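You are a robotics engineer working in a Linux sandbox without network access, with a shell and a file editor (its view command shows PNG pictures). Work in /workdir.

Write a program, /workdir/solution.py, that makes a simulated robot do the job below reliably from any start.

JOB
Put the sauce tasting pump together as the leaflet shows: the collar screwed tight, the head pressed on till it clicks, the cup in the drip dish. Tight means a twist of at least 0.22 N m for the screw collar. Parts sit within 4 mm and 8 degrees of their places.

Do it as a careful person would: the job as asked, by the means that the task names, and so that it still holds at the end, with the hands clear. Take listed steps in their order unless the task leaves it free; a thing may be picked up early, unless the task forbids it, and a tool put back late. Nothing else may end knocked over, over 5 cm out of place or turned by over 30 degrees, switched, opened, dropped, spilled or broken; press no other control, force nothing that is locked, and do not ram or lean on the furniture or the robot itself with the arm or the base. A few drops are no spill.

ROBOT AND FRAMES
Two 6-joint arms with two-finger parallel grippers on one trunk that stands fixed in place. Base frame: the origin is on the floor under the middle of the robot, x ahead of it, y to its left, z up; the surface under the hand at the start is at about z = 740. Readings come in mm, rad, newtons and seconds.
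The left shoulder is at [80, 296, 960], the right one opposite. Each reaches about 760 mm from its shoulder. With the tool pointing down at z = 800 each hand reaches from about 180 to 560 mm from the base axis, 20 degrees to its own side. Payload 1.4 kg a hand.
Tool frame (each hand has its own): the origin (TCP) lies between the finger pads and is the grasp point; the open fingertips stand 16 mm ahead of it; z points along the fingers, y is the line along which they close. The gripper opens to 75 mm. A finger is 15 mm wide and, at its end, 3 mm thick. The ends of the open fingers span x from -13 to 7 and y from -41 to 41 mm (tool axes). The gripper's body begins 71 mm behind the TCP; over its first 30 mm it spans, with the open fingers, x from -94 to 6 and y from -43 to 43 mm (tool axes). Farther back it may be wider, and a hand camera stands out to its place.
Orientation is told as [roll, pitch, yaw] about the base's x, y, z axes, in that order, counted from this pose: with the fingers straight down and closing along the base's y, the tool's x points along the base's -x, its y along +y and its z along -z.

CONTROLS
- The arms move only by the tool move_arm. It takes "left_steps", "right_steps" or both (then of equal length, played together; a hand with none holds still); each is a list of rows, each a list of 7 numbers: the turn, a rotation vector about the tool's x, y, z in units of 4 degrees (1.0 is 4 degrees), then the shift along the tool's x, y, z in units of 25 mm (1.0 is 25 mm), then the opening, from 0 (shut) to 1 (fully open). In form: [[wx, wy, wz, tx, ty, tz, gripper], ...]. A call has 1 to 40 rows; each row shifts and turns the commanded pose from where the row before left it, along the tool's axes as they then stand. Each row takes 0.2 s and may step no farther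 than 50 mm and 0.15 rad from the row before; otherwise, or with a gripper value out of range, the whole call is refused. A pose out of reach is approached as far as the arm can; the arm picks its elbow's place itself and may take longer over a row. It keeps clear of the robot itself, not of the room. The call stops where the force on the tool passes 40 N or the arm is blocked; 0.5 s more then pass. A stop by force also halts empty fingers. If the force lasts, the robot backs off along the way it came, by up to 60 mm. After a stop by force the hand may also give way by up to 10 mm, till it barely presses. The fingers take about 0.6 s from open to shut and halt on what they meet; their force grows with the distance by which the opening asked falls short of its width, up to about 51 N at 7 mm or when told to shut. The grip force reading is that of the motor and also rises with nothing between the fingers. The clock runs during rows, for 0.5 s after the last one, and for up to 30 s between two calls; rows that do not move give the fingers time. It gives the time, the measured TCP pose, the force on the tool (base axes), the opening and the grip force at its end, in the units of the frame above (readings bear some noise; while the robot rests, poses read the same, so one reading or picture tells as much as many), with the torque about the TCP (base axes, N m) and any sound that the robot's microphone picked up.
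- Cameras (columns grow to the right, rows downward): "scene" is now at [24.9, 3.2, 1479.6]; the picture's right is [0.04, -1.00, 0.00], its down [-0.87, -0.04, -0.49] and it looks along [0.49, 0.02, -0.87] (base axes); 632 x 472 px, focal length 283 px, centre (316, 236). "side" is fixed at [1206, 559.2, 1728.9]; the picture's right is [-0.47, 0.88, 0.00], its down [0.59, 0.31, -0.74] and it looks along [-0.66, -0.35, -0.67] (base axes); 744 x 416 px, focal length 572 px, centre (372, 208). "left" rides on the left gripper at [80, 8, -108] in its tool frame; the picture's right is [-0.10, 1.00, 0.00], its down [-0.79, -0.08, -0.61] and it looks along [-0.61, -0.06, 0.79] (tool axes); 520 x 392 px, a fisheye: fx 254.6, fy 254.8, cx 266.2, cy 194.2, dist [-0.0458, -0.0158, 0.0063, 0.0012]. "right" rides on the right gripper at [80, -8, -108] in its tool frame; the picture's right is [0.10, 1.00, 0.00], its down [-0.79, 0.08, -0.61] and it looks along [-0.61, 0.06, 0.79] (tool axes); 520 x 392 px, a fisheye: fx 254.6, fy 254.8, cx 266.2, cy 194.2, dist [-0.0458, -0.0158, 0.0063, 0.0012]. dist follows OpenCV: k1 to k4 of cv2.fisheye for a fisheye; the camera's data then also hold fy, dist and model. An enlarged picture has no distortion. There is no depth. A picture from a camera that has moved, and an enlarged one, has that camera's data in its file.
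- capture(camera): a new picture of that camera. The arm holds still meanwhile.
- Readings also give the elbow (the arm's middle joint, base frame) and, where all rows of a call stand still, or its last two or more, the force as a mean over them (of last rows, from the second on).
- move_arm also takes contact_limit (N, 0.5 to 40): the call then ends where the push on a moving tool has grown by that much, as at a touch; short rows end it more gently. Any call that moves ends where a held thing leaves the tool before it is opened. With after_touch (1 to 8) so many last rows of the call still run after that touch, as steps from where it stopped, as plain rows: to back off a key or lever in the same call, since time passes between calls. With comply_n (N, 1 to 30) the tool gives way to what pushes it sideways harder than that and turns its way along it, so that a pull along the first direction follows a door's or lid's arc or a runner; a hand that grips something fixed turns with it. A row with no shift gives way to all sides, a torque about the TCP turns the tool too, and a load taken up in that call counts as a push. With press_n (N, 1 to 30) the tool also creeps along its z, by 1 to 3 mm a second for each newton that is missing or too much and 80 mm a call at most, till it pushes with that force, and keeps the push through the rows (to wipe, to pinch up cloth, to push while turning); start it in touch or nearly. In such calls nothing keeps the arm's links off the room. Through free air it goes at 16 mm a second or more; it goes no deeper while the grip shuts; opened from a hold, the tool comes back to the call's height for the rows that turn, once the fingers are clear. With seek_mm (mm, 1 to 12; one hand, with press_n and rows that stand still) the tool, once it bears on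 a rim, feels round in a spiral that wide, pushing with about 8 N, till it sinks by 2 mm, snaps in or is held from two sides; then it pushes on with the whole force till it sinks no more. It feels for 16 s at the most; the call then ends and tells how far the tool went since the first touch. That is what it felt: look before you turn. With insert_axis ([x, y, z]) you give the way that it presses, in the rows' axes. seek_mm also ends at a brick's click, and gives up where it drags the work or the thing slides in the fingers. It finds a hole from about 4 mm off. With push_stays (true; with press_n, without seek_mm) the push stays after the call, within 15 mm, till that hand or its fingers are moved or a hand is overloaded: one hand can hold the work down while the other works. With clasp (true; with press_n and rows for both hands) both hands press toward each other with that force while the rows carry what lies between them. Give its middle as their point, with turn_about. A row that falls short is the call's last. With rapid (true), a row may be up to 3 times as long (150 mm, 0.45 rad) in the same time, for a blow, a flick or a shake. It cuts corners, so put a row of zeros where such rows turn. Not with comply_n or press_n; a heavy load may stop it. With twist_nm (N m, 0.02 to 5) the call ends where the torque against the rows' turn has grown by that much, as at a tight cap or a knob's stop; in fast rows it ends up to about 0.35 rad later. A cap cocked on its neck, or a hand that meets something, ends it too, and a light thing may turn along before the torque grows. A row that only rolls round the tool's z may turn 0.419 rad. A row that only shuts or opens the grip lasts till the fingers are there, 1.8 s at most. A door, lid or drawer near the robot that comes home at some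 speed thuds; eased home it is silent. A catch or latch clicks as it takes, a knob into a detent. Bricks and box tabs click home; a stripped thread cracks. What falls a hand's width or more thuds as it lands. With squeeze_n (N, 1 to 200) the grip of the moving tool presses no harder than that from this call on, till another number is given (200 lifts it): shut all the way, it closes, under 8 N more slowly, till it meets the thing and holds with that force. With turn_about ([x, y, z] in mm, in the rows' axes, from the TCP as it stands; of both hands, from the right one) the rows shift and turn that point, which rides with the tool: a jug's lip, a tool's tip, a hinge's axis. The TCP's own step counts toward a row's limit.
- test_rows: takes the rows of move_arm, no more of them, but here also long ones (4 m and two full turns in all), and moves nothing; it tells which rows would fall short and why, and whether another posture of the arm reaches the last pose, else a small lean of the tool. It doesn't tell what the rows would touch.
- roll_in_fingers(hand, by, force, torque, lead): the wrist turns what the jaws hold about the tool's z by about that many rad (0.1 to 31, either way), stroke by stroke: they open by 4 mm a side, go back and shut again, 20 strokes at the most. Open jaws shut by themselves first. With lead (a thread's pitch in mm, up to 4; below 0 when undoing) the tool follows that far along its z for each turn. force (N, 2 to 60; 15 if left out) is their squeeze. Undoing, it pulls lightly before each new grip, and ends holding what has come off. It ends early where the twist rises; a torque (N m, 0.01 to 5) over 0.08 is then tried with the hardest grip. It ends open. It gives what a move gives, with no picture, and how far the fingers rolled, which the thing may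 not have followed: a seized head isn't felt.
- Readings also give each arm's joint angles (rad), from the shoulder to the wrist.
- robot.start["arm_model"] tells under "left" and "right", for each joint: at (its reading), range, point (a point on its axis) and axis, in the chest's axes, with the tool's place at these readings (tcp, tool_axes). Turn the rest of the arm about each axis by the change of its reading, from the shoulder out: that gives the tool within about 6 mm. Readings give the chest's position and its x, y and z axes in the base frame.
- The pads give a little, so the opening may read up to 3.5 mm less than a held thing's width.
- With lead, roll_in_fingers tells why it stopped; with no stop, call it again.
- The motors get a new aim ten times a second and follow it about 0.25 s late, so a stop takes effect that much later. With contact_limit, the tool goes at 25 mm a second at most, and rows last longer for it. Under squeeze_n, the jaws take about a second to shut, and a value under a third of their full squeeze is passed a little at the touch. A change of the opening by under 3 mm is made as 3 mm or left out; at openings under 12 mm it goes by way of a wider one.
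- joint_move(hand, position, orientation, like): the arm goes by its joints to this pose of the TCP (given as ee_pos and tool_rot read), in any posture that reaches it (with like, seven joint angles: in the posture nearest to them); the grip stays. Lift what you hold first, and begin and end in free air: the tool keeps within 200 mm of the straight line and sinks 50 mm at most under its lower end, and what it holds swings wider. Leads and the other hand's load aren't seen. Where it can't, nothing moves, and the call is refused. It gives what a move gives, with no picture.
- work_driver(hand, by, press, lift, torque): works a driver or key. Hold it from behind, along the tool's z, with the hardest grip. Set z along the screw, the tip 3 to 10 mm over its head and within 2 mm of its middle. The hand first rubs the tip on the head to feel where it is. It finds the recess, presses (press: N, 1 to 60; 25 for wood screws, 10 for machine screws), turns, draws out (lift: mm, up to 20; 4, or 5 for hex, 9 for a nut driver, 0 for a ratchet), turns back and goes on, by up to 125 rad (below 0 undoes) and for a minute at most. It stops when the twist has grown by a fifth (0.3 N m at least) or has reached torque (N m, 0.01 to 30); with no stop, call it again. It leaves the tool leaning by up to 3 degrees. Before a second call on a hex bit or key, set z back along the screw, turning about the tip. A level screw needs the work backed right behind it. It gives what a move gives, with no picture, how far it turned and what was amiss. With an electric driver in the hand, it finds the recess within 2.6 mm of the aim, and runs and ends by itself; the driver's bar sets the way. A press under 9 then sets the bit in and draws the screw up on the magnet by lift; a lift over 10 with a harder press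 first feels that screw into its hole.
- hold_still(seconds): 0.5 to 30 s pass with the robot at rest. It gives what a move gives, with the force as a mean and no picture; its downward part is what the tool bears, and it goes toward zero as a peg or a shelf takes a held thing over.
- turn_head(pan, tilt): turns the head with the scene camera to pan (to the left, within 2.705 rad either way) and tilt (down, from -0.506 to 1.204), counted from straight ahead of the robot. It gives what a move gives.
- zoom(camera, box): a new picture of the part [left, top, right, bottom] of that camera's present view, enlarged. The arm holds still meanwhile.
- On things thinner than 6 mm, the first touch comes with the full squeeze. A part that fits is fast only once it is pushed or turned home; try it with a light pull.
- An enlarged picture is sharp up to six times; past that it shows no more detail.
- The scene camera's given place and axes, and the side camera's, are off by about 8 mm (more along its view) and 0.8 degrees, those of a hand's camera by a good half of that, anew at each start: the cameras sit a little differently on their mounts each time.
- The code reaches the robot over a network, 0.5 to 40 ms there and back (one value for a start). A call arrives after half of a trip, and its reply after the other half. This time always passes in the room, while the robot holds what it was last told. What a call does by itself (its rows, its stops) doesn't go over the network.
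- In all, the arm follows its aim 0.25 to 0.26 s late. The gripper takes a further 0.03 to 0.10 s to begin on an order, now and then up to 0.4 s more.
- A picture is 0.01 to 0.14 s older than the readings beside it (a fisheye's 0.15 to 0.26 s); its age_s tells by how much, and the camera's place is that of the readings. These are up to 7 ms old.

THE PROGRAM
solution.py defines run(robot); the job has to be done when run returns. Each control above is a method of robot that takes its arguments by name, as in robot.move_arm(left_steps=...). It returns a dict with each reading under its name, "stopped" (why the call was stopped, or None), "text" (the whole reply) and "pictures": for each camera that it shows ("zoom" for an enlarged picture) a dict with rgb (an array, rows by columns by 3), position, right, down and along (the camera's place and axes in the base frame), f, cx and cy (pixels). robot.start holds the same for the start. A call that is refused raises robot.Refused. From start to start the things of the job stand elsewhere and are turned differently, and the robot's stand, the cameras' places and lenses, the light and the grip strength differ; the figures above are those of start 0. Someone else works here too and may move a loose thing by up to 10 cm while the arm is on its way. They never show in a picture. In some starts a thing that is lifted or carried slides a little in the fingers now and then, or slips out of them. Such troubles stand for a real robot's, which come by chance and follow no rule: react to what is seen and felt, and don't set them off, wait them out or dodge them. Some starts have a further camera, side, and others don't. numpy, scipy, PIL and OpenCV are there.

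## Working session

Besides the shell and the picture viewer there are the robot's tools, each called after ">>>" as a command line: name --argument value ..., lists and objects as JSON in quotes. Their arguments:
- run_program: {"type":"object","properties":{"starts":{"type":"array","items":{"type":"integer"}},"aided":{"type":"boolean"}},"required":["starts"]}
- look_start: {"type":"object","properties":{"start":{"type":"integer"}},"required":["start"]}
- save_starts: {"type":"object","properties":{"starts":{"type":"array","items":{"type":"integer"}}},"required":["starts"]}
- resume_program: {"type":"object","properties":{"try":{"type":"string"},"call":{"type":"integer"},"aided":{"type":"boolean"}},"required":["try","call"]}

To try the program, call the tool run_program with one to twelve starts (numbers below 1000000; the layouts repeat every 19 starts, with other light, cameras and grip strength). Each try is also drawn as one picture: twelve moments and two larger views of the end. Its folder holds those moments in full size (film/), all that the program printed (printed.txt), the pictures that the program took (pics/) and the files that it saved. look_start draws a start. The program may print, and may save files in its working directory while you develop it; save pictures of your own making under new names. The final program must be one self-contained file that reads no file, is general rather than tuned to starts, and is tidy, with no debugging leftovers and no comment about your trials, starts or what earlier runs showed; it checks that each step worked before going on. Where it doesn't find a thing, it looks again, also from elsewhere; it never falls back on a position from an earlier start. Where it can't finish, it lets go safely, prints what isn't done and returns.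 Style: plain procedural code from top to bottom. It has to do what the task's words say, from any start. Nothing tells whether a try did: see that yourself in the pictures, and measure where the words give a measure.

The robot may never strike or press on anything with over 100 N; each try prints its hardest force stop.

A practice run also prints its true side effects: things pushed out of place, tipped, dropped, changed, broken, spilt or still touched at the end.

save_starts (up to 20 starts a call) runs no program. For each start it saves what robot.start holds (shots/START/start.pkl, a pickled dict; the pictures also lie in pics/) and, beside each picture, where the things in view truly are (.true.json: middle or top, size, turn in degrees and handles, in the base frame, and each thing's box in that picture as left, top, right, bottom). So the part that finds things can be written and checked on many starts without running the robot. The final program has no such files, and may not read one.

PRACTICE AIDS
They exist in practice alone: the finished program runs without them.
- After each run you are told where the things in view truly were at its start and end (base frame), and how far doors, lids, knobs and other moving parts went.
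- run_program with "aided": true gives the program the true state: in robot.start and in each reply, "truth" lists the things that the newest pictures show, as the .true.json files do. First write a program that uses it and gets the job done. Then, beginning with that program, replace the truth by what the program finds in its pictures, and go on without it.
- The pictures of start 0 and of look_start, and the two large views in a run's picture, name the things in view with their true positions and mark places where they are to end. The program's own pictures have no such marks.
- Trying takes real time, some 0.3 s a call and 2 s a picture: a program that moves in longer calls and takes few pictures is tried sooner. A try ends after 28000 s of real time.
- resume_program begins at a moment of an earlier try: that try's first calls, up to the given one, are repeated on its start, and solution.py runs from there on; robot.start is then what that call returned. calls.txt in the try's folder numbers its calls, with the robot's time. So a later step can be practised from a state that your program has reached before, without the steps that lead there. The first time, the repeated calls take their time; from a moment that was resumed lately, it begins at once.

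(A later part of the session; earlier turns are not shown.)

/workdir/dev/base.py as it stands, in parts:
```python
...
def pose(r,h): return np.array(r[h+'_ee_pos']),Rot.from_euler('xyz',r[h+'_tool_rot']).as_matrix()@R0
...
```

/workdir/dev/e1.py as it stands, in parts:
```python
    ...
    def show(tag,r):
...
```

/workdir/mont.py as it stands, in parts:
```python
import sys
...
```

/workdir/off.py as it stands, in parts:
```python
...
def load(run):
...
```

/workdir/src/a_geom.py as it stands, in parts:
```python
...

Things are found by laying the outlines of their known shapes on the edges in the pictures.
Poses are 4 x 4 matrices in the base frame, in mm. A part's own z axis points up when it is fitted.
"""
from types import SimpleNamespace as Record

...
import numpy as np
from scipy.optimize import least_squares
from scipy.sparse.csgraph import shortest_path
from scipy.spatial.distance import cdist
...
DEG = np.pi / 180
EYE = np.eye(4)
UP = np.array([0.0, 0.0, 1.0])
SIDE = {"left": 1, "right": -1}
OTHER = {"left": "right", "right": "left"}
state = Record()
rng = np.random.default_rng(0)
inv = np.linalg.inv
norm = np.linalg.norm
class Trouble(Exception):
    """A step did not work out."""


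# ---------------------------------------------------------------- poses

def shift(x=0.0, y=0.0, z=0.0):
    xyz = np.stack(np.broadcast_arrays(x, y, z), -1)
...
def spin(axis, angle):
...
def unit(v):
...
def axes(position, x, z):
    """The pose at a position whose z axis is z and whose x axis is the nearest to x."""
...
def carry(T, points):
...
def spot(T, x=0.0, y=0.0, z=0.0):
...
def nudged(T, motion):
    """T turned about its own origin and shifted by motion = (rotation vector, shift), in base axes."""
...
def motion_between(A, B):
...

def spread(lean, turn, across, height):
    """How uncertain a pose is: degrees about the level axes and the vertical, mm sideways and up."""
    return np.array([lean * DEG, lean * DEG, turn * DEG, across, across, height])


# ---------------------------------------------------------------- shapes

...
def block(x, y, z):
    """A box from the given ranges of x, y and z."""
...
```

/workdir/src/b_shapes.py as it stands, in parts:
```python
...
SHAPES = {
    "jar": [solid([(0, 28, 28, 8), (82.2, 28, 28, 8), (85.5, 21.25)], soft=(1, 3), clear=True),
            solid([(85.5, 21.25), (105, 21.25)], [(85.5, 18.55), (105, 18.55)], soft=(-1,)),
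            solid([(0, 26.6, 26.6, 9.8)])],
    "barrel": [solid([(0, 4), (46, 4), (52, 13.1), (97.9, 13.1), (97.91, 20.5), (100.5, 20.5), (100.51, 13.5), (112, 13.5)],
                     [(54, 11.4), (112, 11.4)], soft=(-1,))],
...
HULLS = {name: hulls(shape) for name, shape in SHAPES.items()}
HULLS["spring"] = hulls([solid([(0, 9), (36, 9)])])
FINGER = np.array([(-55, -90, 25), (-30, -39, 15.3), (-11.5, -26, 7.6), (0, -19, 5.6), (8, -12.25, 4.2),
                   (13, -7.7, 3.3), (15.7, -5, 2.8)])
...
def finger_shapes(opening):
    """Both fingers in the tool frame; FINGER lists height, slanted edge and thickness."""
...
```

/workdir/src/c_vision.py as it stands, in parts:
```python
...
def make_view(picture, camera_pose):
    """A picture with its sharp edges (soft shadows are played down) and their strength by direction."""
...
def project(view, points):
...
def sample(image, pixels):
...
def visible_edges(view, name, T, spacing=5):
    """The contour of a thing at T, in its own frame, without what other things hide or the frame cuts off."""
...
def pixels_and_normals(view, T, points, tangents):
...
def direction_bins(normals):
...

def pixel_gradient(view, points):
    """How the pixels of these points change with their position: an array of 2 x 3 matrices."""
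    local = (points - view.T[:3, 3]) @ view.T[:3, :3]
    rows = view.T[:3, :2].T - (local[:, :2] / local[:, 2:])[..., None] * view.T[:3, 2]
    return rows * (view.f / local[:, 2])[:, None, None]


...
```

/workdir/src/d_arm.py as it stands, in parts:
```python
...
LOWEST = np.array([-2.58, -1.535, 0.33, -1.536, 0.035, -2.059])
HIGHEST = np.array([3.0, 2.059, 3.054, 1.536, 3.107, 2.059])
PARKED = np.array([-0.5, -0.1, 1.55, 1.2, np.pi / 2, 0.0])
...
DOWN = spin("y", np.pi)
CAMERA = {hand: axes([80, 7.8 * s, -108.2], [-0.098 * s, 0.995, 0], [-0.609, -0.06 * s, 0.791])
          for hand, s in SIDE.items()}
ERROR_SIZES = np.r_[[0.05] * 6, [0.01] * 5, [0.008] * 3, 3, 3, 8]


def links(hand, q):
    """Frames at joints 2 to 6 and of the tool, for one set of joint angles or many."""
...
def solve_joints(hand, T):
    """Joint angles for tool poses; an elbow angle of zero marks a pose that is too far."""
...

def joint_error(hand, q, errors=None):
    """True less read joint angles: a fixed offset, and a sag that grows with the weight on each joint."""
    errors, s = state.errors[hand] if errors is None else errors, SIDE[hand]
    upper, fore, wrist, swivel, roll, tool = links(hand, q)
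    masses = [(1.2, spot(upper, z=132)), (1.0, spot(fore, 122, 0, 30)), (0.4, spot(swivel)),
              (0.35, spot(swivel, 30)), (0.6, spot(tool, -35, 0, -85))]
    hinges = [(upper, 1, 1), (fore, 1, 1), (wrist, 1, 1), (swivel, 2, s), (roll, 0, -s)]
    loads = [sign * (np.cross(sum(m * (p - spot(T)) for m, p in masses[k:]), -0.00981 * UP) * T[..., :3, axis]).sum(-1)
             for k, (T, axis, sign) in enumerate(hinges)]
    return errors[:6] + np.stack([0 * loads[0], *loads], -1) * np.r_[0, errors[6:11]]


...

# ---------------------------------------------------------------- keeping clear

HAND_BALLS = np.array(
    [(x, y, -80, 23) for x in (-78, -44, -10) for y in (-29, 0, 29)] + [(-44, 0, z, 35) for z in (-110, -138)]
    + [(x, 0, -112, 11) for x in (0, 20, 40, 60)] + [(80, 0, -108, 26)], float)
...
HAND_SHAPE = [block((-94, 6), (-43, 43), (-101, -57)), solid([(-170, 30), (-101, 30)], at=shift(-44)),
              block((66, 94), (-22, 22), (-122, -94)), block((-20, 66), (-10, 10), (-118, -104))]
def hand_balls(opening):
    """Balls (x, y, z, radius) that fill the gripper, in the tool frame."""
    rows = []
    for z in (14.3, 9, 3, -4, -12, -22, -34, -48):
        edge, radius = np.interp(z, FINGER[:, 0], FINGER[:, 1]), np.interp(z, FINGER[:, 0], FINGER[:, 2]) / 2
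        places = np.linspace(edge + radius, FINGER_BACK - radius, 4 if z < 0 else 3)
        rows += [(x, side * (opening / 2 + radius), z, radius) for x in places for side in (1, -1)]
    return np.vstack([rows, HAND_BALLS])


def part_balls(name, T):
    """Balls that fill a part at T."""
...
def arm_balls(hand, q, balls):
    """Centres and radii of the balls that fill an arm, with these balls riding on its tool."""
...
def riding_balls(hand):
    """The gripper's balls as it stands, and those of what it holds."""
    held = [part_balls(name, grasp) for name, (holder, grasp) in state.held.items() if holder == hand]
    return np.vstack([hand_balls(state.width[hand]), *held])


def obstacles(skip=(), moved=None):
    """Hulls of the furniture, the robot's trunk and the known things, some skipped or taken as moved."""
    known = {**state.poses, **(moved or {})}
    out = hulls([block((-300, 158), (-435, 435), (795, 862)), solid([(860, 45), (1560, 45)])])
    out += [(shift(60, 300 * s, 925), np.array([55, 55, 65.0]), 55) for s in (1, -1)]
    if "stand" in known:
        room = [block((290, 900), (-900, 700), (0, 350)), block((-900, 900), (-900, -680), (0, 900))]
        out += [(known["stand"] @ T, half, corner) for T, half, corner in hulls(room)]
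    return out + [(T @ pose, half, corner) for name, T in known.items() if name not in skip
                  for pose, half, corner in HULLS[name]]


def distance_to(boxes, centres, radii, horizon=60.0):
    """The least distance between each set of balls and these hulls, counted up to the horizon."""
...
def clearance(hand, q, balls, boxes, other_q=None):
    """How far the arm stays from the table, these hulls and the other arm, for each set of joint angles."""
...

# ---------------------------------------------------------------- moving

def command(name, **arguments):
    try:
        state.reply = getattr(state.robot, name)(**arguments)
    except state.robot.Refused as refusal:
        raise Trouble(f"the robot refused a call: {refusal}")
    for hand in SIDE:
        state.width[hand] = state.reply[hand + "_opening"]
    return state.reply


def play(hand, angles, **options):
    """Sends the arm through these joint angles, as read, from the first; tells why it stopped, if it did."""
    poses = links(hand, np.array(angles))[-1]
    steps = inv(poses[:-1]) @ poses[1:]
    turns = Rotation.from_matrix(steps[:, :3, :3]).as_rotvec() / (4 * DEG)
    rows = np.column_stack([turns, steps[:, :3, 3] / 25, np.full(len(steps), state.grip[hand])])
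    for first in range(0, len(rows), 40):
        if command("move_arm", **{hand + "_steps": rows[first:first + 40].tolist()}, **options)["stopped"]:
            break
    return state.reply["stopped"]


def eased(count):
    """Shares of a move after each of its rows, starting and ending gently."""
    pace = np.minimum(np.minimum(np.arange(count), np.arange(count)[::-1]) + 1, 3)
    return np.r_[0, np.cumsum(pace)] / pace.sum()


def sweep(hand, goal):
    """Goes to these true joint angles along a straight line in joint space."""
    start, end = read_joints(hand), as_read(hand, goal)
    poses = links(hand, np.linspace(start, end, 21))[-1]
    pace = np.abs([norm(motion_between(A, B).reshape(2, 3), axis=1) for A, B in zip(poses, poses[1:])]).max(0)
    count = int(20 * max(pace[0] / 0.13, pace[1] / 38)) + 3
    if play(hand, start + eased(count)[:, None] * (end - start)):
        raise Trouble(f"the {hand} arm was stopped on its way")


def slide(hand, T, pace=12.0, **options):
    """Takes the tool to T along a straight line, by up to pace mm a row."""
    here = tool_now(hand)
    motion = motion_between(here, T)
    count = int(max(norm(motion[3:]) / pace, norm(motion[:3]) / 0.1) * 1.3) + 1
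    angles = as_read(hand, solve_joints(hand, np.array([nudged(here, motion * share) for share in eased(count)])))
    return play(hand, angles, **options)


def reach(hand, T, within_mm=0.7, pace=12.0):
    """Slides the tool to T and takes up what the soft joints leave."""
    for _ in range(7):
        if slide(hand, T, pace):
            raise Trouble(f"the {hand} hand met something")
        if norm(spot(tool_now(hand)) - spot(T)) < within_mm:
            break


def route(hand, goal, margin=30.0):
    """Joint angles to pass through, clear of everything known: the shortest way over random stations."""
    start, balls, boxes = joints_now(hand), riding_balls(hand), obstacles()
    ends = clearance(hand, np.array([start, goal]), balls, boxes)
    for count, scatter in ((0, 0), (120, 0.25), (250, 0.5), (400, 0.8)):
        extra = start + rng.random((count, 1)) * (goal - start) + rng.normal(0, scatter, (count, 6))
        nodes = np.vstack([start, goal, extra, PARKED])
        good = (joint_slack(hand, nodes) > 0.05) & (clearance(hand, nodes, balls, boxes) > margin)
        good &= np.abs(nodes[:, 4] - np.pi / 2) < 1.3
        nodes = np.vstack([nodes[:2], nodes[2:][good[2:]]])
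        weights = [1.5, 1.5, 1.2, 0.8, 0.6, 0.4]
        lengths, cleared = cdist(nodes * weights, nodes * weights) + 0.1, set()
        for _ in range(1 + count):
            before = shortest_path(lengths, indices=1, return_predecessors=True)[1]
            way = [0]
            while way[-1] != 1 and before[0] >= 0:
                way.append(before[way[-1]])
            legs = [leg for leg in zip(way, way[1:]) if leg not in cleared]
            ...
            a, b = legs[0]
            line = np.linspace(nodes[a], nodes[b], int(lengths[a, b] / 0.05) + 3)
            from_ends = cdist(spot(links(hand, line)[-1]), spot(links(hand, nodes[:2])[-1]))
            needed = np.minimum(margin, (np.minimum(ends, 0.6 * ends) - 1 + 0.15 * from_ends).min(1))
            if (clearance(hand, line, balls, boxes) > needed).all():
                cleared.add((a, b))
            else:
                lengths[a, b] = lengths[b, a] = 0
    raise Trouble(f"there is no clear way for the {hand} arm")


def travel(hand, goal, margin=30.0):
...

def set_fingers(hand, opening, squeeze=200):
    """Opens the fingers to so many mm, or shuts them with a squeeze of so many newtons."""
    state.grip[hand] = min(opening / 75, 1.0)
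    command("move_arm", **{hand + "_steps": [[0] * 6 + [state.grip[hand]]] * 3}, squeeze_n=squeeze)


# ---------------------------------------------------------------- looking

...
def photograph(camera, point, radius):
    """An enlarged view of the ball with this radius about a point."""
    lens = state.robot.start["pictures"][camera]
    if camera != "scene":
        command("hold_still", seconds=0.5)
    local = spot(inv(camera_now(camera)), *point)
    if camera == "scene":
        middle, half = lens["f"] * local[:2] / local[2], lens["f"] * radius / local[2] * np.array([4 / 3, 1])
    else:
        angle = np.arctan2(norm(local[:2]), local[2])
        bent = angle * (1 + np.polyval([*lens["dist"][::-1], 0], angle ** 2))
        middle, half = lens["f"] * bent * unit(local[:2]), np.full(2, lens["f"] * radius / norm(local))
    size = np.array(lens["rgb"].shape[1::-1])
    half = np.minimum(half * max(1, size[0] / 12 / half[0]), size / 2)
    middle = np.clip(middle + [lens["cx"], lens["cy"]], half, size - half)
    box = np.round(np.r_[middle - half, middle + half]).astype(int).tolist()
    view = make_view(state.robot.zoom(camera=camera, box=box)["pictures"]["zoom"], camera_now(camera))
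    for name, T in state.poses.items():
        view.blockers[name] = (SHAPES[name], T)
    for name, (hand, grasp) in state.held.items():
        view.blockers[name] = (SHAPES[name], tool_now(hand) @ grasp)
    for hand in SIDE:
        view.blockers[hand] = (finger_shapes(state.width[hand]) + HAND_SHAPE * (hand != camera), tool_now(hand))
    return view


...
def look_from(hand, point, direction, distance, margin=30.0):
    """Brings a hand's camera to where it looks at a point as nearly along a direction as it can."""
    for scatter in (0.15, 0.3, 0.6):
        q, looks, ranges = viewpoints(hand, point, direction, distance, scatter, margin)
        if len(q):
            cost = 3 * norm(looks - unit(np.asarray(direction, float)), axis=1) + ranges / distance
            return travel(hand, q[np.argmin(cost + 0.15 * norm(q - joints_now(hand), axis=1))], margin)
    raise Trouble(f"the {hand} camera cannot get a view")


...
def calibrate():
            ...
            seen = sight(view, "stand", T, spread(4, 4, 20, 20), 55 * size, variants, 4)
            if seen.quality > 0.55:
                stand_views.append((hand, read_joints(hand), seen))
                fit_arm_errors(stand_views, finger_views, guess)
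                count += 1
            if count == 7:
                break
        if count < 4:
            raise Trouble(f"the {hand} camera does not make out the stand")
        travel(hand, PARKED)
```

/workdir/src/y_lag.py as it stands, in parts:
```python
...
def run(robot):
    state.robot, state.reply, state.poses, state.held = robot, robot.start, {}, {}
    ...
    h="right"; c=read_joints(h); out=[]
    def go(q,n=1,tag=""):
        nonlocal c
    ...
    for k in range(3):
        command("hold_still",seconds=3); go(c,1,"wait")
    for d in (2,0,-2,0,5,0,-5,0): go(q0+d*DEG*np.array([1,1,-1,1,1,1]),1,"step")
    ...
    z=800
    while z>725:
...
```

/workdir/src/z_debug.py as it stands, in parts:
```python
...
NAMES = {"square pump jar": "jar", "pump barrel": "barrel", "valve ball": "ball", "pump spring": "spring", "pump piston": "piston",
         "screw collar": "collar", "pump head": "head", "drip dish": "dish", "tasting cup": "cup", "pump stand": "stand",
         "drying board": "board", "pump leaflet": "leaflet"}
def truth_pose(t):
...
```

```bash
cd /workdir; mkdir -p old1; cp src/*.py off.py shp.py old1/; rm src/y_lag.py src/y_collect.py; cat > /tmp/ed.py <<'E'
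p='/workdir/src/a_geom.py'; s=open(p).read()
a=s.index('def spread('); b=s.index('# ---------------------------------------------------------------- shapes')
s=s[:a]+'''def lever(offset):
    """Turns a motion about one point into the same motion about the point at this offset from it."""
    return np.block([[np.eye(3), np.zeros((3, 3))], [np.cross(np.eye(3), offset).T, np.eye(3)]])


def spread(lean, turn, across, height, pivot=(0, 0, 0)):
    """A pose's covariance from degrees of lean and turn about a pivot off its origin, and mm sideways and up."""
    root = lever(-np.array(pivot, float)) * [lean * DEG, lean * DEG, turn * DEG, across, across, height]
    return root @ root.T


'''+s[b:]
s=s.replace("from scipy.optimize import least_squares\n","")
open(p,'w').write(s)

p='/workdir/src/c_vision.py'; s=open(p).read()
a=s.index('def pixel_gradient(')
s=s[:a]+'''def pixel_gradient(view, T, points):
    """How the pixels of these points change with a motion of T: an array of 2 x 6 matrices."""
    local = (points - view.T[:3, 3]) @ view.T[:3, :3]
    rows = view.T[:3, :2].T - (local[:, :2] / local[:, 2:])[..., None] * view.T[:3, 2]
    rows = rows * (view.f / local[:, 2])[:, None, None]
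    return np.concatenate([np.cross((points - spot(T))[:, None], rows), rows], -1)


def surprise(prior, cov, T):
    drift = motion_between(prior, T)
    return drift @ np.linalg.solve(cov, drift)


def slide_onto_edges(view, T, points, tangents, cov):
    """T moved across the view, as far as its covariance allows, to where its edges match best, and that match."""
    pixels, normals = pixels_and_normals(view, T, points, tangents)
    middle = points.mean(0, keepdims=True)
    gradient = pixel_gradient(view, T, carry(T, middle))[0]
    pixel_cov = gradient @ cov @ gradient.T
    span = int(min(3 * np.sqrt(pixel_cov.diagonal().max()), 150)) + 2
    score = np.zeros((2 * span + 1, 2 * span + 1), np.float32)
    for (u, v), k in zip(np.round(pixels).astype(int) - span, direction_bins(normals)):
        window = view.layers[k, max(v, 0):max(v + 2 * span + 1, 0), max(u, 0):max(u + 2 * span + 1, 0)]
        score[max(-v, 0):max(-v, 0) + window.shape[0], max(-u, 0):max(-u, 0) + window.shape[1]] += window
    (a, b), (_, c), offsets = *inv(pixel_cov + np.eye(2)), np.arange(-span, span + 1.0)
    score = score / len(points) - 0.005 * (a * offsets ** 2 + 2 * b * np.outer(offsets, offsets) + c * offsets[:, None] ** 2)
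    goal = project(view, carry(T, middle))[0] + np.unravel_index(score.argmax(), score.shape)[::-1] - span
    for _ in range(3):
        T = nudged(T, cov @ gradient.T @ np.linalg.solve(pixel_cov, goal - project(view, carry(T, middle))[0]))
    return T, score.max()


def settle_on_edges(view, name, T, prior, cov, widths=(4, 3, 2, 2, 1.3, 1, 1)):
    """Moves a thing from T till its edges lie on those of the picture.

    Returns the pose, the share of its edges that match, and what the picture alone says about the pose:
    rows whose product with (motion from T, 1) is the misfit.
    """
    stiffness = np.eye(7)
    stiffness[1:, 1:] = inv(cov)
    for stage, width in enumerate(widths):
        if stage % 4 == 0:
            points, tangents, share = visible_edges(view, name, T)
        if len(points) < 12:
            return Record(T=T, quality=0.0, share=0.0)
        pixels, normals = pixels_and_normals(view, T, points, tangents)
        steps = np.arange(-np.ceil(2.5 * width) - 1, np.ceil(2.5 * width) + 1.1, 0.5)
        probes = pixels[:, None] + normals[:, None] * steps[:, None]
        gx, gy, (nx, ny) = sample(view.gx, probes), sample(view.gy, probes), normals.T[..., None, None]
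        across, along = (np.sqrt((g * g).mean(-1)) for g in (gx * nx + gy * ny, gx * ny - gy * nx))
        edge = np.maximum(across - along, 0)
        peak = (edge[:, 1:-1] >= edge[:, :-2]) & (edge[:, 1:-1] > edge[:, 2:])
        best = np.argmax(peak * np.tanh(edge[:, 1:-1] / 2.4) * np.exp(-steps[1:-1] ** 2 / (2 * width ** 2)), 1)
        before, top, after = (edge[np.arange(len(edge)), best + k] for k in range(3))
        miss = -steps[best + 1] - 0.25 * np.clip((before - after) / np.minimum(before - 2 * top + after, -1e-6), -1, 1)
        strength = np.tanh(top) ** 2 * peak[np.arange(len(edge)), best]
        world = carry(T, points)
        swelling = ((pixels - pixels.mean(0)) * normals).sum(1) * 0.15 / norm(world.std(0))
        J = np.column_stack([swelling, np.einsum("ni,nij->nj", normals, pixel_gradient(view, T, world))])
        drift, left = np.r_[0, motion_between(prior, T)], miss
        for _ in range(4):
            weight = 0.5 * strength / (1 + (left / (0.6 * width)) ** 2) ** 2
            step = -np.linalg.solve(J.T @ (J * weight[:, None]) + stiffness, J.T @ (weight * miss) + stiffness @ drift)
            left = miss + J @ step
        T = nudged(T, step[1:])
    rows = np.column_stack([J, miss + J[:, 1:] @ step[1:]]) * np.sqrt(weight)[:, None]
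    rows = np.linalg.qr(np.vstack([rows, np.eye(8)[0]]), mode="r")[1:7, 1:]
    quality = float((strength * np.exp(-left ** 2 / 3)).mean())
    return Record(T=T, quality=quality, share=share, rows=rows, middle=world.mean(0))


def sight(view, name, T, cov):
    """The best fit of a thing that is expected at T with this covariance."""
    points, tangents, _ = visible_edges(view, name, T)
    if len(points) < 12:
        return Record(T=T, quality=0.0, share=0.0)
    points, tangents = points[::len(points) // 120 + 1], tangents[::len(points) // 120 + 1]
    gradients = pixel_gradient(view, T, carry(T, points))
    mean = gradients.mean(0)
    unslid = cov - cov @ mean.T @ np.linalg.solve(mean @ cov @ mean.T + 0.01 * np.eye(2), mean @ cov)
    blur = np.sqrt(np.einsum("nij,jk,nik->n", gradients, unslid, gradients).mean())
    motions = rng.multivariate_normal(np.zeros(6), unslid, int(np.clip(5 * blur - 8, 0, 60)), check_valid="ignore")
    starts = [slide_onto_edges(view, nudged(T, motion), points, tangents, cov) for motion in [np.zeros(6), *motions]]
    starts.sort(key=lambda start: -start[1])
    fits = [settle_on_edges(view, name, start, T, cov) for start, _ in starts[:2 + len(starts) // 15]]
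    return max(fits, key=lambda fit: fit.quality - 0.003 * surprise(T, cov, fit.T))
'''
open(p,'w').write(s)

s=open('/workdir/src/d_arm.py').read()
kin=s[:s.index('# ---------------------------------------------------------------- keeping clear')]
clear=s[s.index('# ---------------------------------------------------------------- keeping clear'):s.index('# ---------------------------------------------------------------- moving')]
route=s[s.index('def route('):s.index('def set_fingers(')]
eased=s[s.index('def eased('):s.index('def sweep(')]
kin=kin.replace("ERROR_SIZES = np.r_[[0.05] * 6, [0.01] * 5, [0.008] * 3, 3, 3, 8]\n",'''# An arm's errors, in order: each joint's offset, sag, sine term, cosine term and play, then the camera's mount.
PLAY, PLAY_SIZE, MOUNT = slice(23, 29), 0.002, slice(29, 35)
ERROR_MEANS = np.r_[np.zeros(6), 0.001, 0.001, 0.012, 0.014, 0.014, np.zeros(24)]
ERROR_SIZES = np.r_[0.015, [0.035] * 5, 0.002, 0.002, 0.005, 0.004, 0.002, [0.015] * 12, [PLAY_SIZE] * 6,
                    [0.006] * 3, 3, 3, 7]
''')
kin=kin[:kin.index('def joint_error(')]+'''def joint_error(hand, q, known=None):
    """True less read joint angles."""
    errors, s = (known or state.known)[hand], SIDE[hand]
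    upper, fore, wrist, swivel, roll, tool = links(hand, q)
    masses = [(1.2, spot(upper, z=132)), (1.0, spot(fore, 122, 0, 30)), (0.4, spot(swivel)),
              (0.35, spot(swivel, 30)), (0.6, spot(tool, -35, 0, -85))]
    loads = [0 * q[..., 0]]
    for k, (T, axis, sign) in enumerate([(upper, 1, 1), (fore, 1, 1), (wrist, 1, 1), (swivel, 2, s), (roll, 0, -s)]):
        arm = sum(mass * (place - T[..., :3, 3]) for mass, place in masses[k:])
        loads.append(0.00981 * sign * (arm[..., 0] * T[..., 1, axis] - arm[..., 1] * T[..., 0, axis]))
    sag = np.stack(loads, -1) * np.r_[0, errors[6:11]]
    return errors[:6] + sag + np.sin(q) * errors[11:17] + np.cos(q) * errors[17:23] + errors[PLAY]


def reading(hand):
    """The tool's pose as the arm itself reckons it."""
    roll, pitch, yaw = state.reply[hand + "_tool_rot"]
    return shift(*state.reply[hand + "_ee_pos"]) @ spin("z", yaw) @ spin("y", pitch) @ spin("x", roll) @ DOWN


def joints_now(hand, known=None):
    return state.joints[hand] + joint_error(hand, state.joints[hand], known)


def as_read(hand, q):
    return q - joint_error(hand, q - joint_error(hand, q - joint_error(hand, q)))


def tool_now(hand, known=None):
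    return links(hand, joints_now(hand, known))[-1]


def camera_mount(hand, known=None):
    return CAMERA[hand] @ nudged(EYE, (known or state.known)[hand][MOUNT])


def joint_slack(hand, q):
    """How far, in rad, these true joint angles are from the nearest stop and from the wrist's dead centre."""
    read = q - joint_error(hand, q)
    slack = np.minimum(np.minimum(read - LOWEST, HIGHEST - read).min(-1), q[..., 2] - LOWEST[2])
    return np.minimum(slack, 1.3 - np.abs(q[..., 4] - np.pi / 2))


# ---------------------------------------------------------------- what is believed
# state.known holds each arm's errors, the scene camera's pose and the pose of each thing that has been found
# (in the tool frame while it is held). state.doubt is their joint covariance. Each sighting corrects them all.

SLOTS = {"left": np.arange(35), "right": np.arange(35, 70),
         **{name: 70 + 6 * k + np.arange(6) for k, name in enumerate(["scene", *SHAPES])}}


def pose_of(name, known=None):
    known = known or state.known
    if name in SIDE:
        return tool_now(name, known)
    return tool_now(state.held[name], known) @ known[name] if name in state.held else known[name]


def camera_now(camera, known=None):
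    return pose_of(camera, known) @ (camera_mount(camera, known) if camera in SIDE else EYE)


def standing_things():
    return {name: T for name, T in state.known.items() if name in SHAPES and name not in state.held}


def assume(key, value, cov):
    """Replaces a belief by a new one that is independent of all the others."""
    state.known[key] = value
    state.doubt[SLOTS[key]] = state.doubt[:, SLOTS[key]] = 0
    loosen(key, cov)


def loosen(key, cov):
    state.doubt[np.ix_(SLOTS[key], SLOTS[key])] += cov


def forget(name):
    state.known.pop(name, None)
    state.held.pop(name, None)


def shake_play(hand, travelled):
    """What was learnt about the play of a joint fades as that joint moves."""
    kept, slots = np.exp(-np.abs(travelled) / 0.03), SLOTS[hand][PLAY]
    state.known[hand][PLAY] *= kept
    state.doubt[slots] *= kept[:, None]
    state.doubt[:, slots] *= kept
    state.doubt[slots, slots] += (1 - kept ** 2) * PLAY_SIZE ** 2


def changed(value, step):
    return nudged(value, step) if value.ndim == 2 else value + step


def apparent(view, name, known=None):
    return view.T @ inv(camera_now(view.camera, known)) @ pose_of(name, known)


def expectation(view, name):
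    """Where a thing should appear in a view, and how that changes with each belief."""
    T, H = apparent(view, name), np.zeros((6, len(state.doubt)))
    for key in {view.camera, name, state.held.get(name, name)}:
        for column, step in zip(SLOTS[key], 1e-4 * np.eye(len(SLOTS[key]))):
            known = {**state.known, key: changed(state.known[key], step)}
            H[:, column] = motion_between(T, apparent(view, name, known)) / 1e-4
    return T, H


def learn(view, fit, T, H):
    """Corrects all beliefs by a fit of the thing that was expected at T: a step of a Kalman filter."""
    rows, ray = fit.rows[:, :6], fit.middle - spot(view.T)
    flaws = spread(0.3, 0.3, 0.12, 0.12, fit.middle - spot(fit.T))
    flaws[3:, 3:] += 0.005 ** 2 * np.outer(ray, ray)
    A, misfit = rows @ H, fit.rows @ np.r_[motion_between(fit.T, T), 1]
    total = A @ state.doubt @ A.T + rows @ flaws @ rows.T + np.eye(6)
    gain = np.linalg.solve(total, A @ state.doubt).T
    state.known = {key: changed(value, -gain[SLOTS[key]] @ misfit) for key, value in state.known.items()}
    state.doubt -= gain @ total @ gain.T
    state.doubt = (state.doubt + state.doubt.T) / 2


'''
open('/workdir/src/d_arm.py','w').write(kin)
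clear=clear.replace('[part_balls(name, grasp) for name, (holder, grasp) in state.held.items() if holder == hand]','[part_balls(name, state.known[name]) for name, holder in state.held.items() if holder == hand]')
clear=clear.replace('known = {**state.poses, **(moved or {})}','known = {**standing_things(), **(moved or {})}')
clear=clear.replace('FINGER_BACK - radius','FINGER_BACK + 1 - radius')
open('/workdir/src/e_clear.py','w').write(clear)
route=route.replace("        good &= np.abs(nodes[:, 4] - np.pi / 2) < 1.3\n","")
open('/workdir/src/f_move.py','w').write('''# ---------------------------------------------------------------- moving
# state.aim holds the pose each arm was last told. The soft joints trail it, the more the harder the tool presses.

def take_reply(reply):
    state.reply = reply
    for hand in SIDE:
        joints = solve_joints(hand, reading(hand))
        shake_play(hand, joints - state.joints.get(hand, joints))
        state.joints[hand], state.width[hand] = joints, reply[hand + "_opening"]
        if reply["stopped"] or hand not in state.aim:
            state.aim[hand] = reading(hand)


def command(name, **arguments):
    try:
        take_reply(getattr(state.robot, name)(**arguments))
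    except state.robot.Refused as refusal:
        raise Trouble(f"the robot refused a call: {refusal}")


def play(hand, aims, **options):
    """Leads an arm's aim through these poses."""
    for first in range(0, len(aims), 40):
        poses = np.array([state.aim[hand], *aims[first:first + 40]])
        steps = inv(poses[:-1]) @ poses[1:]
        turns = Rotation.from_matrix(steps[:, :3, :3]).as_rotvec() / (4 * DEG)
        rows = np.column_stack([turns, steps[:, :3, 3] / 25, np.full(len(steps), state.grip[hand])])
        command("move_arm", **{hand + "_steps": rows.tolist()}, **options)
        if state.reply["stopped"]:
            raise Trouble(f"the {hand} arm was stopped: {state.reply['stopped']}")
        state.aim[hand] = poses[-1]


def lag(hand):
    return motion_between(reading(hand), state.aim[hand])


'''+eased.replace("np.r_[0, np.cumsum(pace)]","np.cumsum(pace)")+'''def sweep(hand, goal):
    """Goes to these true joint angles along a straight line in joint space."""
    start, end = solve_joints(hand, state.aim[hand]), as_read(hand, goal)
    poses = links(hand, np.linspace(start, end, 21))[-1]
    pace = np.abs([norm(motion_between(A, B).reshape(2, 3), axis=1) for A, B in zip(poses, poses[1:])]).max(0)
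    count = int(20 * max(pace[0] / 0.13, pace[1] / 38)) + 3
    play(hand, links(hand, start + eased(count)[:, None] * (end - start))[-1])


def way_to(hand, T):
    """The change of the reading that brings the tool to T."""
    q = solve_joints(hand, T)
    if joint_slack(hand, q) < -0.005:
        raise Trouble(f"a place is out of the {hand} arm's reach")
    return motion_between(reading(hand), links(hand, as_read(hand, q))[-1])


def shove(hand, motion, pace=12.0):
    """Moves the aim along a straight line, by up to pace mm a row."""
    count = int(max(norm(motion[3:]) / pace, norm(motion[:3]) / 0.1) * 1.3) + 1
    play(hand, [nudged(state.aim[hand], motion * share) for share in eased(count)])


def relax(hand):
    """Takes the push out of the arm."""
    shove(hand, -lag(hand))


def reach(hand, T, within_mm=0.7):
    """Takes the tool straight to T and takes up what the soft joints leave."""
    for _ in range(10):
        motion = way_to(hand, T)
        if norm(motion[3:]) < within_mm and norm(motion[:3]) < within_mm * DEG:
            break
        shove(hand, motion)
        if norm(lag(hand)[3:]) > 12:
            relax(hand)
            raise Trouble(f"the {hand} hand met something")


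def lower(hand, T, step=3.0, press=7.0):
    """Takes the tool down to T, or till it trails its aim by press mm. Returns the height that is still missing."""
    while True:
        left = spot(tool_now(hand))[2] - T[2, 3]
        if left < 0.5 or -lag(hand)[5] > press:
            return left
        motion = way_to(hand, shift(z=left - min(step, left + 0.5)) @ T)
        motion[:5] *= 0.7
        motion[3:5] = np.clip(motion[3:5] + lag(hand)[3:5], -6, 6) - lag(hand)[3:5]
        shove(hand, motion)


def rise(hand, height):
    shove(hand, way_to(hand, shift(z=height) @ tool_now(hand)) - lag(hand), 10)


'''+route+'''def set_fingers(hand, opening, squeeze=200):
    """Opens the fingers to so many mm, or shuts them with a squeeze of so many newtons."""
    state.grip[hand] = min(opening / 75, 1.0)
    play(hand, [state.aim[hand]] * 3, squeeze_n=squeeze)


''')
E
python3 /tmp/ed.py
cat > src/g_look.py <<'E'
# ---------------------------------------------------------------- looking

GOOD_FIT = {"spring": 0.33, "ball": 0.35, "cup": 0.36, "dish": 0.36, "stand": 0.5}


def photograph(camera, point, radius):
    """An enlarged view of the ball with this radius about a point."""
    lens = state.robot.start["pictures"][camera]
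    if camera != "scene":
        command("hold_still", seconds=0.5)
    local = spot(inv(camera_now(camera)), *point)
    if camera == "scene":
        middle, half = lens["f"] * local[:2] / local[2], lens["f"] * radius / local[2] * np.array([4 / 3, 1])
    else:
        angle = np.arctan2(norm(local[:2]), local[2])
        bent = angle * (1 + np.polyval([*lens["dist"][::-1], 0], angle ** 2))
        middle, half = lens["f"] * bent * unit(local[:2]), np.full(2, lens["f"] * radius / norm(local))
    size = np.array(lens["rgb"].shape[1::-1])
    half = np.minimum(half * max(1, size[0] / 12 / half[0]), size / 2)
    middle = np.clip(middle + [lens["cx"], lens["cy"]], half, size - half)
    box = np.round(np.r_[middle - half, middle + half]).astype(int).tolist()
    view = make_view(state.robot.zoom(camera=camera, box=box)["pictures"]["zoom"], camera_now(camera))
    view.camera = camera
    return view


def place_blockers(view):
    view.blockers = {name: (SHAPES[name], apparent(view, name)) for name in state.known if name in SHAPES}
    for hand in SIDE:
        shape = finger_shapes(state.width[hand]) + HAND_SHAPE * (hand != view.camera)
        view.blockers[hand] = (shape, apparent(view, hand))


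def recognise(view, name, allowance=None):
    """Looks for a thing where it is believed to be, or within an allowance of that, and learns from it.

    Returns True if it is there, False if it is not, and None if too little of it would show.
    """
    place_blockers(view)
    T, H = expectation(view, name)
    extra = 0 if allowance is None else H[:, SLOTS[name]] @ allowance @ H[:, SLOTS[name]].T
    cov = 2 * H @ state.doubt @ H.T + extra + spread(0.3, 0.3, 0.3, 0.3)
    fit = sight(view, name, T, cov)
    report(view, name, T, cov, fit)
    if fit.quality < GOOD_FIT.get(name, 0.42) or surprise(T, cov, fit.T) > 30:
        return False if fit.share > 0.25 else None
    if allowance is not None:
        loosen(name, allowance)
    learn(view, fit, T, H)
    return True


def middle_of(name):
    return spot(pose_of(name), *MIDDLES[name])


def viewpoints(hand, point, directions, distance, scatter, margin, count=900):
    """Clear joint angles from which the hand's camera sees a point past its fingers, with how well each one does."""
    looks = unit(directions[rng.integers(len(directions), size=count)] + rng.normal(0, scatter, (count, 3)))
    ranges = distance * rng.uniform(1, 1.35, count)
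    cameras = axes(point - looks * ranges[:, None], rng.normal(size=(count, 3)), looks)
    q = solve_joints(hand, cameras @ spin("x", -rng.uniform(20, 27, count) * DEG) @ inv(camera_mount(hand)))
    good = joint_slack(hand, q) > 0.08
    good[good] = clearance(hand, q[good], riding_balls(hand), obstacles()) > margin
    sight_lines = point - looks[good, None] * (ranges[good, None] * np.linspace(0.25, 1, 16))[..., None]
    theirs, sizes = arm_balls(OTHER[hand], joints_now(OTHER[hand]), HAND_BALLS)
    past_arm = (norm(sight_lines[:, :, None] - theirs, axis=-1) - sizes).min((1, 2), initial=99)
    good[good] = np.minimum(distance_to(obstacles(SEATS), sight_lines, np.zeros(16)), past_arm) > 15
    cost = 3 * cdist(looks, directions).min(1) + ranges / distance + 0.15 * norm(q - joints_now(hand), axis=1)
    return q[good][np.argsort(cost[good])]


def look_from(hand, point, directions, distance, margin=30.0):
    """Brings a hand's camera to where it looks at a point as nearly along one of these directions as it can."""
    for scatter in (0.15, 0.3, 0.6):
        for q in viewpoints(hand, point, unit(np.array(directions, float)), distance, scatter, margin)[:2]:
            with suppress(NoWay):
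                return travel(hand, q, margin)
    raise NoWay(f"the {hand} camera cannot get a view")


def calibrate(hand):
    """The hand looks at its own fingers, and at the stand from several sides."""
    count, s = 0, SIDE[hand]
    for x, y in ((0.3, -0.2), (0, 0.25), (0.7, -0.1), (0.1, -0.7), (0.6, -0.6)) * 2:
        look_from(hand, middle_of("stand"), [(x, s * y, -1)], 260 if count else 300, 30 if count else 55)
        if count < 2:
            set_fingers(hand, (75, 30)[count])
            recognise(photograph(hand, spot(tool_now(hand)), state.width[hand] / 2 + 24), hand)
            set_fingers(hand, 75)
        count += bool(recognise(photograph(hand, middle_of("stand"), 120 if count else 150), "stand"))
        if count == 5:
            break
    travel(hand, PARKED)
    if count < 3:
        raise Trouble(f"the {hand} camera does not make out the stand")


E
python3 - <<'E'
p='/workdir/src/a_geom.py'; s=open(p).read()
s=s.replace('from types import','from contextlib import suppress\nfrom types import').replace('''    """A step did not work out."""
''','''    """A step did not work out."""


class NoWay(Trouble):
    """An arm has no clear way to where it should go."""
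''')
open(p,'w').write(s)
p='/workdir/src/f_move.py'; s=open(p).read()
s=s.replace('raise Trouble(f"there is no clear way','raise NoWay(f"there is no clear way')
open(p,'w').write(s)
p='/workdir/src/b_shapes.py'; s=open(p).read()
s=s.replace('FINGER = np','''MIDDLES = {"jar": (0, 0, 52), "barrel": (0, 0, 56), "ball": (0, 0, 0), "spring": (0, 0, 18), "piston": (0, 0, 33),
           "collar": (0, 0, 14), "head": (28, 0, 16), "dish": (0, 0, 8), "cup": (0, 0, 18), "stand": (-30, 0, 15),
           "board": (0, 0, 8), "leaflet": (48, 0, 132)}
FINGER = np''')
open(p,'w').write(s)
import json
t=json.load(open('/workdir/truth19.json'))
for k,v in t.items():
    print(k,' | '.join(f"{n.split()[-1][:4]} {int(x['centre'][0])},{int(x['centre'][1])},{int(x['centre'][2])-740}"+(f" y{int(x['yaw'])} t{x['tilt']}" if x['tilt'] or 'head' in n else '') for n,x in v.items() if n.split()[-1] in('barrel','head','piston','ball','spring','stand','collar')))
E
```

```text
0 barr 432,206,21 y148 t81 | ball 296,395,6 | spri 536,251,18 | pist 346,345,41 | coll 654,-68,14 | head 322,196,22 y-109 t7 | stan 458,50,20
1 barr 315,197,21 y48 t81 | ball 229,81,14 | spri 449,135,18 | pist 468,27,33 | coll 570,-296,14 | head 439,338,16 y-174 t0
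2 barr 410,337,13 y-166 t82 | ball 249,118,6 | spri 209,487,18 | pist 244,-49,33 | coll 218,-265,14 | head 401,166,16 y92 t0 | stan 358,50,20
3 barr 411,504,13 y-155 t82 | ball 226,472,6 | spri 314,353,26 | pist 311,410,41 | coll 186,-115,14 | head 407,215,16 y-92 t0 | stan 358,100,20
4 barr 456,363,13 y-52 t82 | ball 312,212,14 | spri 299,-50,18 | pist 351,282,33 | coll 304,-111,14 | head 343,96,24 y63 t0 | stan 458,-100,20
5 barr 204,-10,13 y5 t82 | ball 364,215,14 | spri 227,211,18 | pist 346,344,33 | coll 268,-234,14 | head 383,92,24 y-67 t0 | stan 358,-100,20
6 barr 291,120,21 y-95 t91 | ball 237,65,6 | spri 486,113,18 | pist 464,58,33 | coll 305,-270,14 | head 362,299,22 y-139 t7 | stan 408,-50,20
7 barr 432,223,21 y104 t81 | ball 240,76,6 | spri 258,134,18 | pist 404,317,41 | coll 560,-62,14 | head 318,493,16 y-143 t0 | stan 408,50,20
8 barr 296,14,18 y-85 t86 | ball 229,246,6 | spri 260,-89,18 | pist 427,73,33 | coll 567,-185,14 | head 416,169,24 y-119 t0 | stan 408,-50,20
9 barr 507,315,16 y-29 t76 | ball 349,190,6 | spri 379,315,26 | pist 434,499,33 | coll 301,106,14 | head 473,228,22 y96 t7 | stan 458,100,20
10 barr 426,308,13 y-123 t81 | ball 354,329,6 | spri 370,51,18 | pist 292,100,41 | coll 605,-195,14 | head 242,188,16 y122 t72 | stan 358,-50,20
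11 barr 398,317,21 y52 t82 | ball 574,-24,6 | spri 285,79,18 | pist 441,171,41 | coll 597,-147,14 | head 380,456,16 y106 t0 | stan 458,0,20
12 barr 428,273,17 y-56 t76 | ball 427,17,6 | spri 315,33,26 | pist 468,319,33 | coll 252,-104,14 | head 290,326,16 y-36 t0 | stan 408,-100,20
13 barr 196,245,13 y27 t82 | ball 199,128,6 | spri 362,253,26 | pist 228,45,33 | coll 221,-125,14 | head 337,435,16 y-90 t0 | stan 358,0,20
14 barr 470,285,21 y-106 t81 | ball 301,-103,6 | spri 319,-59,18 | pist 323,253,33 | coll 321,-400,14 | head 380,207,24 y156 t0 | stan 458,-50,20
15 barr 347,357,21 y-37 t81 | ball 272,319,14 | spri 321,235,26 | pist 274,-101,33 | coll 329,-130,14 | head 350,165,24 y94 t0 | stan 408,0,20
16 barr 366,272,16 y104 t76 | ball 443,394,14 | spri 368,368,18 | pist 365,210,8 y88 t95 | coll 499,-183,14 | head 557,373,24 y16 t0
17 barr 277,470,13 y-84 t82 | spri 255,174,18 | pist 263,89,33 | coll 561,-195,14 | head 394,204,22 y32 t7 | stan 408,50,20
18 barr 342,504,13 y46 t82 | spri 326,186,18 | pist 406,271,41 | coll 469,-249,14 | head 249,81,16 y40 t0 | stan 408,50,20
```

```bash
cd /workdir; cat > src/h_plan.py <<'E'
# ---------------------------------------------------------------- choosing how to hold a part

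# In the leaflet's order: what each part goes onto, its pose there when the hand lets go, how far above that it first
# meets anything, and the turn in degrees after which it fits again.
SEATS = {
    "jar": Record(on="stand", at=shift(z=10), entry=30, turn=90),
    "barrel": Record(on="jar", at=shift(z=7.1), entry=98, turn=15),
    "ball": Record(on="barrel", at=shift(z=121), entry=0, turn=15),
    "spring": Record(on="barrel", at=shift(z=95), entry=17, turn=15),
    "piston": Record(on="barrel", at=shift(z=88), entry=24, turn=15),
    "collar": Record(on="jar", at=shift(z=97), entry=68, turn=15),
    "head": Record(on="piston", at=shift(z=53), entry=14, turn=360),
    "dish": Record(on="stand", at=shift(-73.4, 0, 10) @ spin("z", 90 * DEG), entry=5, turn=180),
    "cup": Record(on="dish", at=shift(z=3.2), entry=13, turn=15),
}
# Where the fingers close on a part: the heights on its axis, the point of the pads that goes there, its width (a pair
# for a part with flat sides), the room the open fingers leave and the squeeze.
GRIPS = {
    "jar": Record(heights=(64, 74), pad=(-3, 0, 4), widths=(56, 56), room=19, squeeze=30),
    "barrel": Record(heights=(106, 112), pad=(-2, 0, 6), widths=(27,), room=26, squeeze=30),
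    "ball": Record(heights=(0, 0), pad=(0, 0, 11.5), widths=(12,), room=16, squeeze=10),
    "spring": Record(heights=(30, 32), pad=(-2, 0, 8), widths=(18,), room=18, squeeze=10),
    "piston": Record(heights=(52, 58), pad=(-2, 0, 7), widths=(11,), room=20, squeeze=25),
    "collar": Record(heights=(12, 13), pad=(-1, 0, 10), widths=(51.4,), room=20, squeeze=30),
    "head": Record(heights=(28, 28), pad=(-2, 0, 8), widths=(38,), room=20, squeeze=40),
    "dish": Record(heights=(15, 15), pad=(-0.5, 0, 11.5), widths=(52, 60), room=15, squeeze=15),
    "cup": Record(heights=(34, 35), pad=(-2, 0, 8), widths=(44,), room=18, squeeze=4),
}
HOVER, LIFT, RELEASE = 16.0, 70.0, 9.0


def seat_of(name):
    """The pose at which the hand lets go of a part."""
    T = pose_of(SEATS[name].on) @ SEATS[name].at
    return axes(spot(T), -pose_of("stand")[:3, 0], UP) if name == "head" else T


def turned_copies(name, T):
    """The poses of a part that serve as well as T."""
    copies = T @ spin("z", np.arange(0, 360, SEATS[name].turn) * DEG)
    return copies @ spin("y", rng.uniform(-0.6, 0.6, len(copies))) if name == "ball" else copies


def sample_grasps(name, side, count):
    """Tool poses in a part's frame at which the fingers, closing on this side of it, touch nothing else of it."""
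    grip = GRIPS[name]
    azimuths = rng.uniform(0, 360, count) if len(grip.widths) == 1 else 180 * rng.integers(2, size=count) + 90 * side
    tilts = rng.uniform(-1, 1, count) * (25 if name == "ball" else 115)
    grasps = (shift(z=rng.uniform(*grip.heights, count)) @ spin("z", azimuths * DEG) @ spin("y", tilts * DEG)
              @ DOWN @ inv(shift(*grip.pad)))
    balls = hand_balls(grip.widths[side] + 3)
    return grasps[distance_to(HULLS[name], carry(grasps, balls[:, :3]), balls[:, 3], 5) > 1.3]


def awkwardness(hand, tools, rises, opening, boxes):
    """How near the arm comes to its stops or to touching anything on a vertical line over each tool pose.

    Zero is ideal; from 1 on it will not do.
    """
    q, balls = solve_joints(hand, shift(z=np.array(rises))[:, None] @ tools), hand_balls(opening)
    balls[:, 3] += 10 * (balls[:, 3] > 10)
    cost = np.exp((0.045 - joint_slack(hand, q).min(0)) / 0.08) + (tools[:, 2, 1] / 0.25) ** 2
    good = np.flatnonzero(cost < 1)
    cost[good[250:]], good = 9, good[:250]
    cost[good] += np.exp((0.5 - clearance(hand, q[:, good], balls, boxes, PARKED).min(0)) / 3)
    return cost


def best_carry(name, start, goal, entry, hands=tuple(SIDE)):
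    """The easiest way to take a part from one pose to another: a hand, a grasp and the turn of the goal."""
    grip, goals, best = GRIPS[name], turned_copies(name, goal), Record(cost=np.inf)
    first = 5 if name == "ball" else 0
    for side, width in enumerate(grip.widths):
        grasps, opening = sample_grasps(name, side, 5000), min(width + grip.room, 75)
        for hand in hands:
            reached = joint_slack(hand, solve_joints(hand, start @ grasps)) > 0.045
            landing = joint_slack(hand, solve_joints(hand, goals[:, None] @ grasps[reached])) > 0.045
            fit = grasps[reached][landing.any(0)]
            picking = awkwardness(hand, start @ fit, (first, 12, 30, LIFT), opening, obstacles(moved={name: start}))
            for k in np.argsort(picking)[:40]:
                if picking[k] < min(1, best.cost):
                    rises = (0, entry / 2, entry + HOVER)
                    placing = awkwardness(hand, goals @ fit[k], rises, width + RELEASE, obstacles([name]))
                    if placing.min() < 1 and picking[k] + placing.min() < best.cost:
                        best = Record(cost=picking[k] + placing.min(), name=name, hand=hand, start=start, grasp=fit[k],
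                                      goal=goals[placing.argmin()], width=width, opening=opening, entry=entry)
    return best


E
cat > off.py <<'E'
import glob,sys,json
for f in sorted(glob.glob('/workdir/src/[a-x]_*.py'))+['/workdir/src/z_debug.py']: exec(compile(open(f).read(),f,'exec'))
sys.path.insert(0,'/workdir')
from mont import mont
def blank():
    state.known={h:ERROR_MEANS.copy() for h in SIDE}; state.held={}; state.doubt=np.zeros((148,148)); state.grip={h:1. for h in SIDE}; state.width={h:75. for h in SIDE}; state.joints={h:PARKED.copy() for h in SIDE}; state.aim={}
def layout(k):
    blank(); t=json.load(open('/workdir/truth19.json'))[str(k)]
    for n,x in t.items():
        if n in NAMES: state.known[NAMES[n]]=truth_pose(x)
    if 'stand' not in state.known: state.known['stand']=shift(*{1:(391,-50),16:(441,0)}[k],740)
    if 'leaflet' not in state.known: state.known['leaflet']=state.known['stand']@shift(75,230)
def load(run):
    L=pickle.load(open(f'/workdir/runs/{run}/log.pkl','rb'))
    if isinstance(L,tuple): L=L[0]
    for l,f in zip(L,sorted(glob.glob(f'/workdir/runs/{run}/pics/*zoom.png'))): l['file']=f
    return L
def view_of(l):
    if 'state' in l: restore(l['state'])
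    else: state.reply=dict(l['reply'],stopped=None); take_reply(state.reply)
    v=make_view(dict(l['pic'],rgb=cv2.imread(l['file'])[...,::-1].copy()),camera_now(l['camera'])); v.camera=l['camera']; place_blockers(v)
    return v
def truths(L):
    return {NAMES[t['name']]:t for l in L for t in (l['truth'] or []) if t['name'] in NAMES}
E
cat > t.py <<'E'
exec(open('/workdir/off.py').read())
for k in range(19):
    layout(k); out=[]; t0=time.time()
    for n in SEATS:
        if n not in state.known: continue
        b=best_carry(n,state.known[n],seat_of(n),SEATS[n].entry)
        tilt=lambda T:int(np.degrees(np.arccos(-T[2,2]))*np.sign(-T[2,0]))
        out.append(f"{n[:4]} "+(f"{b.hand[0]} {b.cost:.2f} {tilt(b.start@b.grasp)}/{tilt(b.goal@b.grasp)}" if b.cost<9 else "NONE"))
        state.known[n]=seat_of(n)
        if n in('ball','spring'): forget(n)
    print(k,' | '.join(out),round(time.time()-t0))
E
python3 t.py
```

```text
0 jar NONE | barr NONE | ball NONE | spri NONE | pist NONE | coll NONE | head NONE | dish NONE | cup NONE 1
1 jar NONE | barr NONE | ball NONE | spri NONE | pist NONE | coll NONE | head NONE | dish NONE | cup NONE 1
2 jar NONE | barr NONE | ball NONE | spri NONE | pist NONE | coll NONE | head NONE | dish NONE | cup NONE 1
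3 jar NONE | barr NONE | ball NONE | spri NONE | pist NONE | coll NONE | head NONE | dish NONE | cup NONE 1
4 jar NONE | barr NONE | ball NONE | spri NONE | pist NONE | coll NONE | head NONE | dish NONE | cup NONE 1
5 jar NONE | barr NONE | ball NONE | spri NONE | pist NONE | coll NONE | head NONE | dish NONE | cup NONE 1
6 jar NONE | barr NONE | ball NONE | spri NONE | pist NONE | coll NONE | head NONE | dish NONE | cup NONE 1
7 jar NONE | barr NONE | ball NONE | spri NONE | pist NONE | coll NONE | head NONE | dish NONE | cup NONE 1
8 jar NONE | barr NONE | ball NONE | spri NONE | pist NONE | coll NONE | head NONE | dish NONE | cup NONE 1
9 jar NONE | barr NONE | ball NONE | spri NONE | pist NONE | coll NONE | head NONE | dish NONE | cup NONE 1
10 jar NONE | barr NONE | ball NONE | spri NONE | pist NONE | coll NONE | head NONE | dish NONE | cup NONE 1
11 jar NONE | barr NONE | ball NONE | spri NONE | pist NONE | coll NONE | head NONE | dish NONE | cup NONE 1
12 jar NONE | barr NONE | ball NONE | spri NONE | pist NONE | coll NONE | head NONE | dish NONE | cup NONE 1
13 jar NONE | barr NONE | ball NONE | spri NONE | pist NONE | coll NONE | head NONE | dish NONE | cup NONE 1
14 jar NONE | barr NONE | ball NONE | spri NONE | pist NONE | coll NONE | head NONE | dish NONE | cup NONE 1
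15 jar NONE | barr NONE | ball NONE | spri NONE | pist NONE | coll NONE | head NONE | dish NONE | cup NONE 1
16 jar NONE | barr NONE | ball NONE | spri NONE | pist NONE | coll NONE | head NONE | dish NONE | cup NONE 1
17 jar NONE | barr NONE | spri NONE | pist NONE | coll NONE | head NONE | dish NONE | cup NONE 1
18 jar NONE | barr NONE | spri NONE | pist NONE | coll NONE | head NONE | dish NONE | cup NONE 1
```

```bash
cd /workdir; cat > t.py <<'E'
exec(open('/workdir/off.py').read())
layout(0); n='jar'; g=sample_grasps(n,0,5000); print(len(g)); T=state.known[n]@g
q=solve_joints('right',T); s=joint_slack('right',q); print((s>.045).sum())
q=q[s>.045]; print(clearance('right',q[:10],hand_balls(75),obstacles(),PARKED), clearance('right',q[:10],hand_balls(75),[],PARKED))
print(awkwardness('right',T[s>.045][:10],(0,12,30,70),75,obstacles()))
E
python3 t.py
```

```text
0
0
[] []
[]
```

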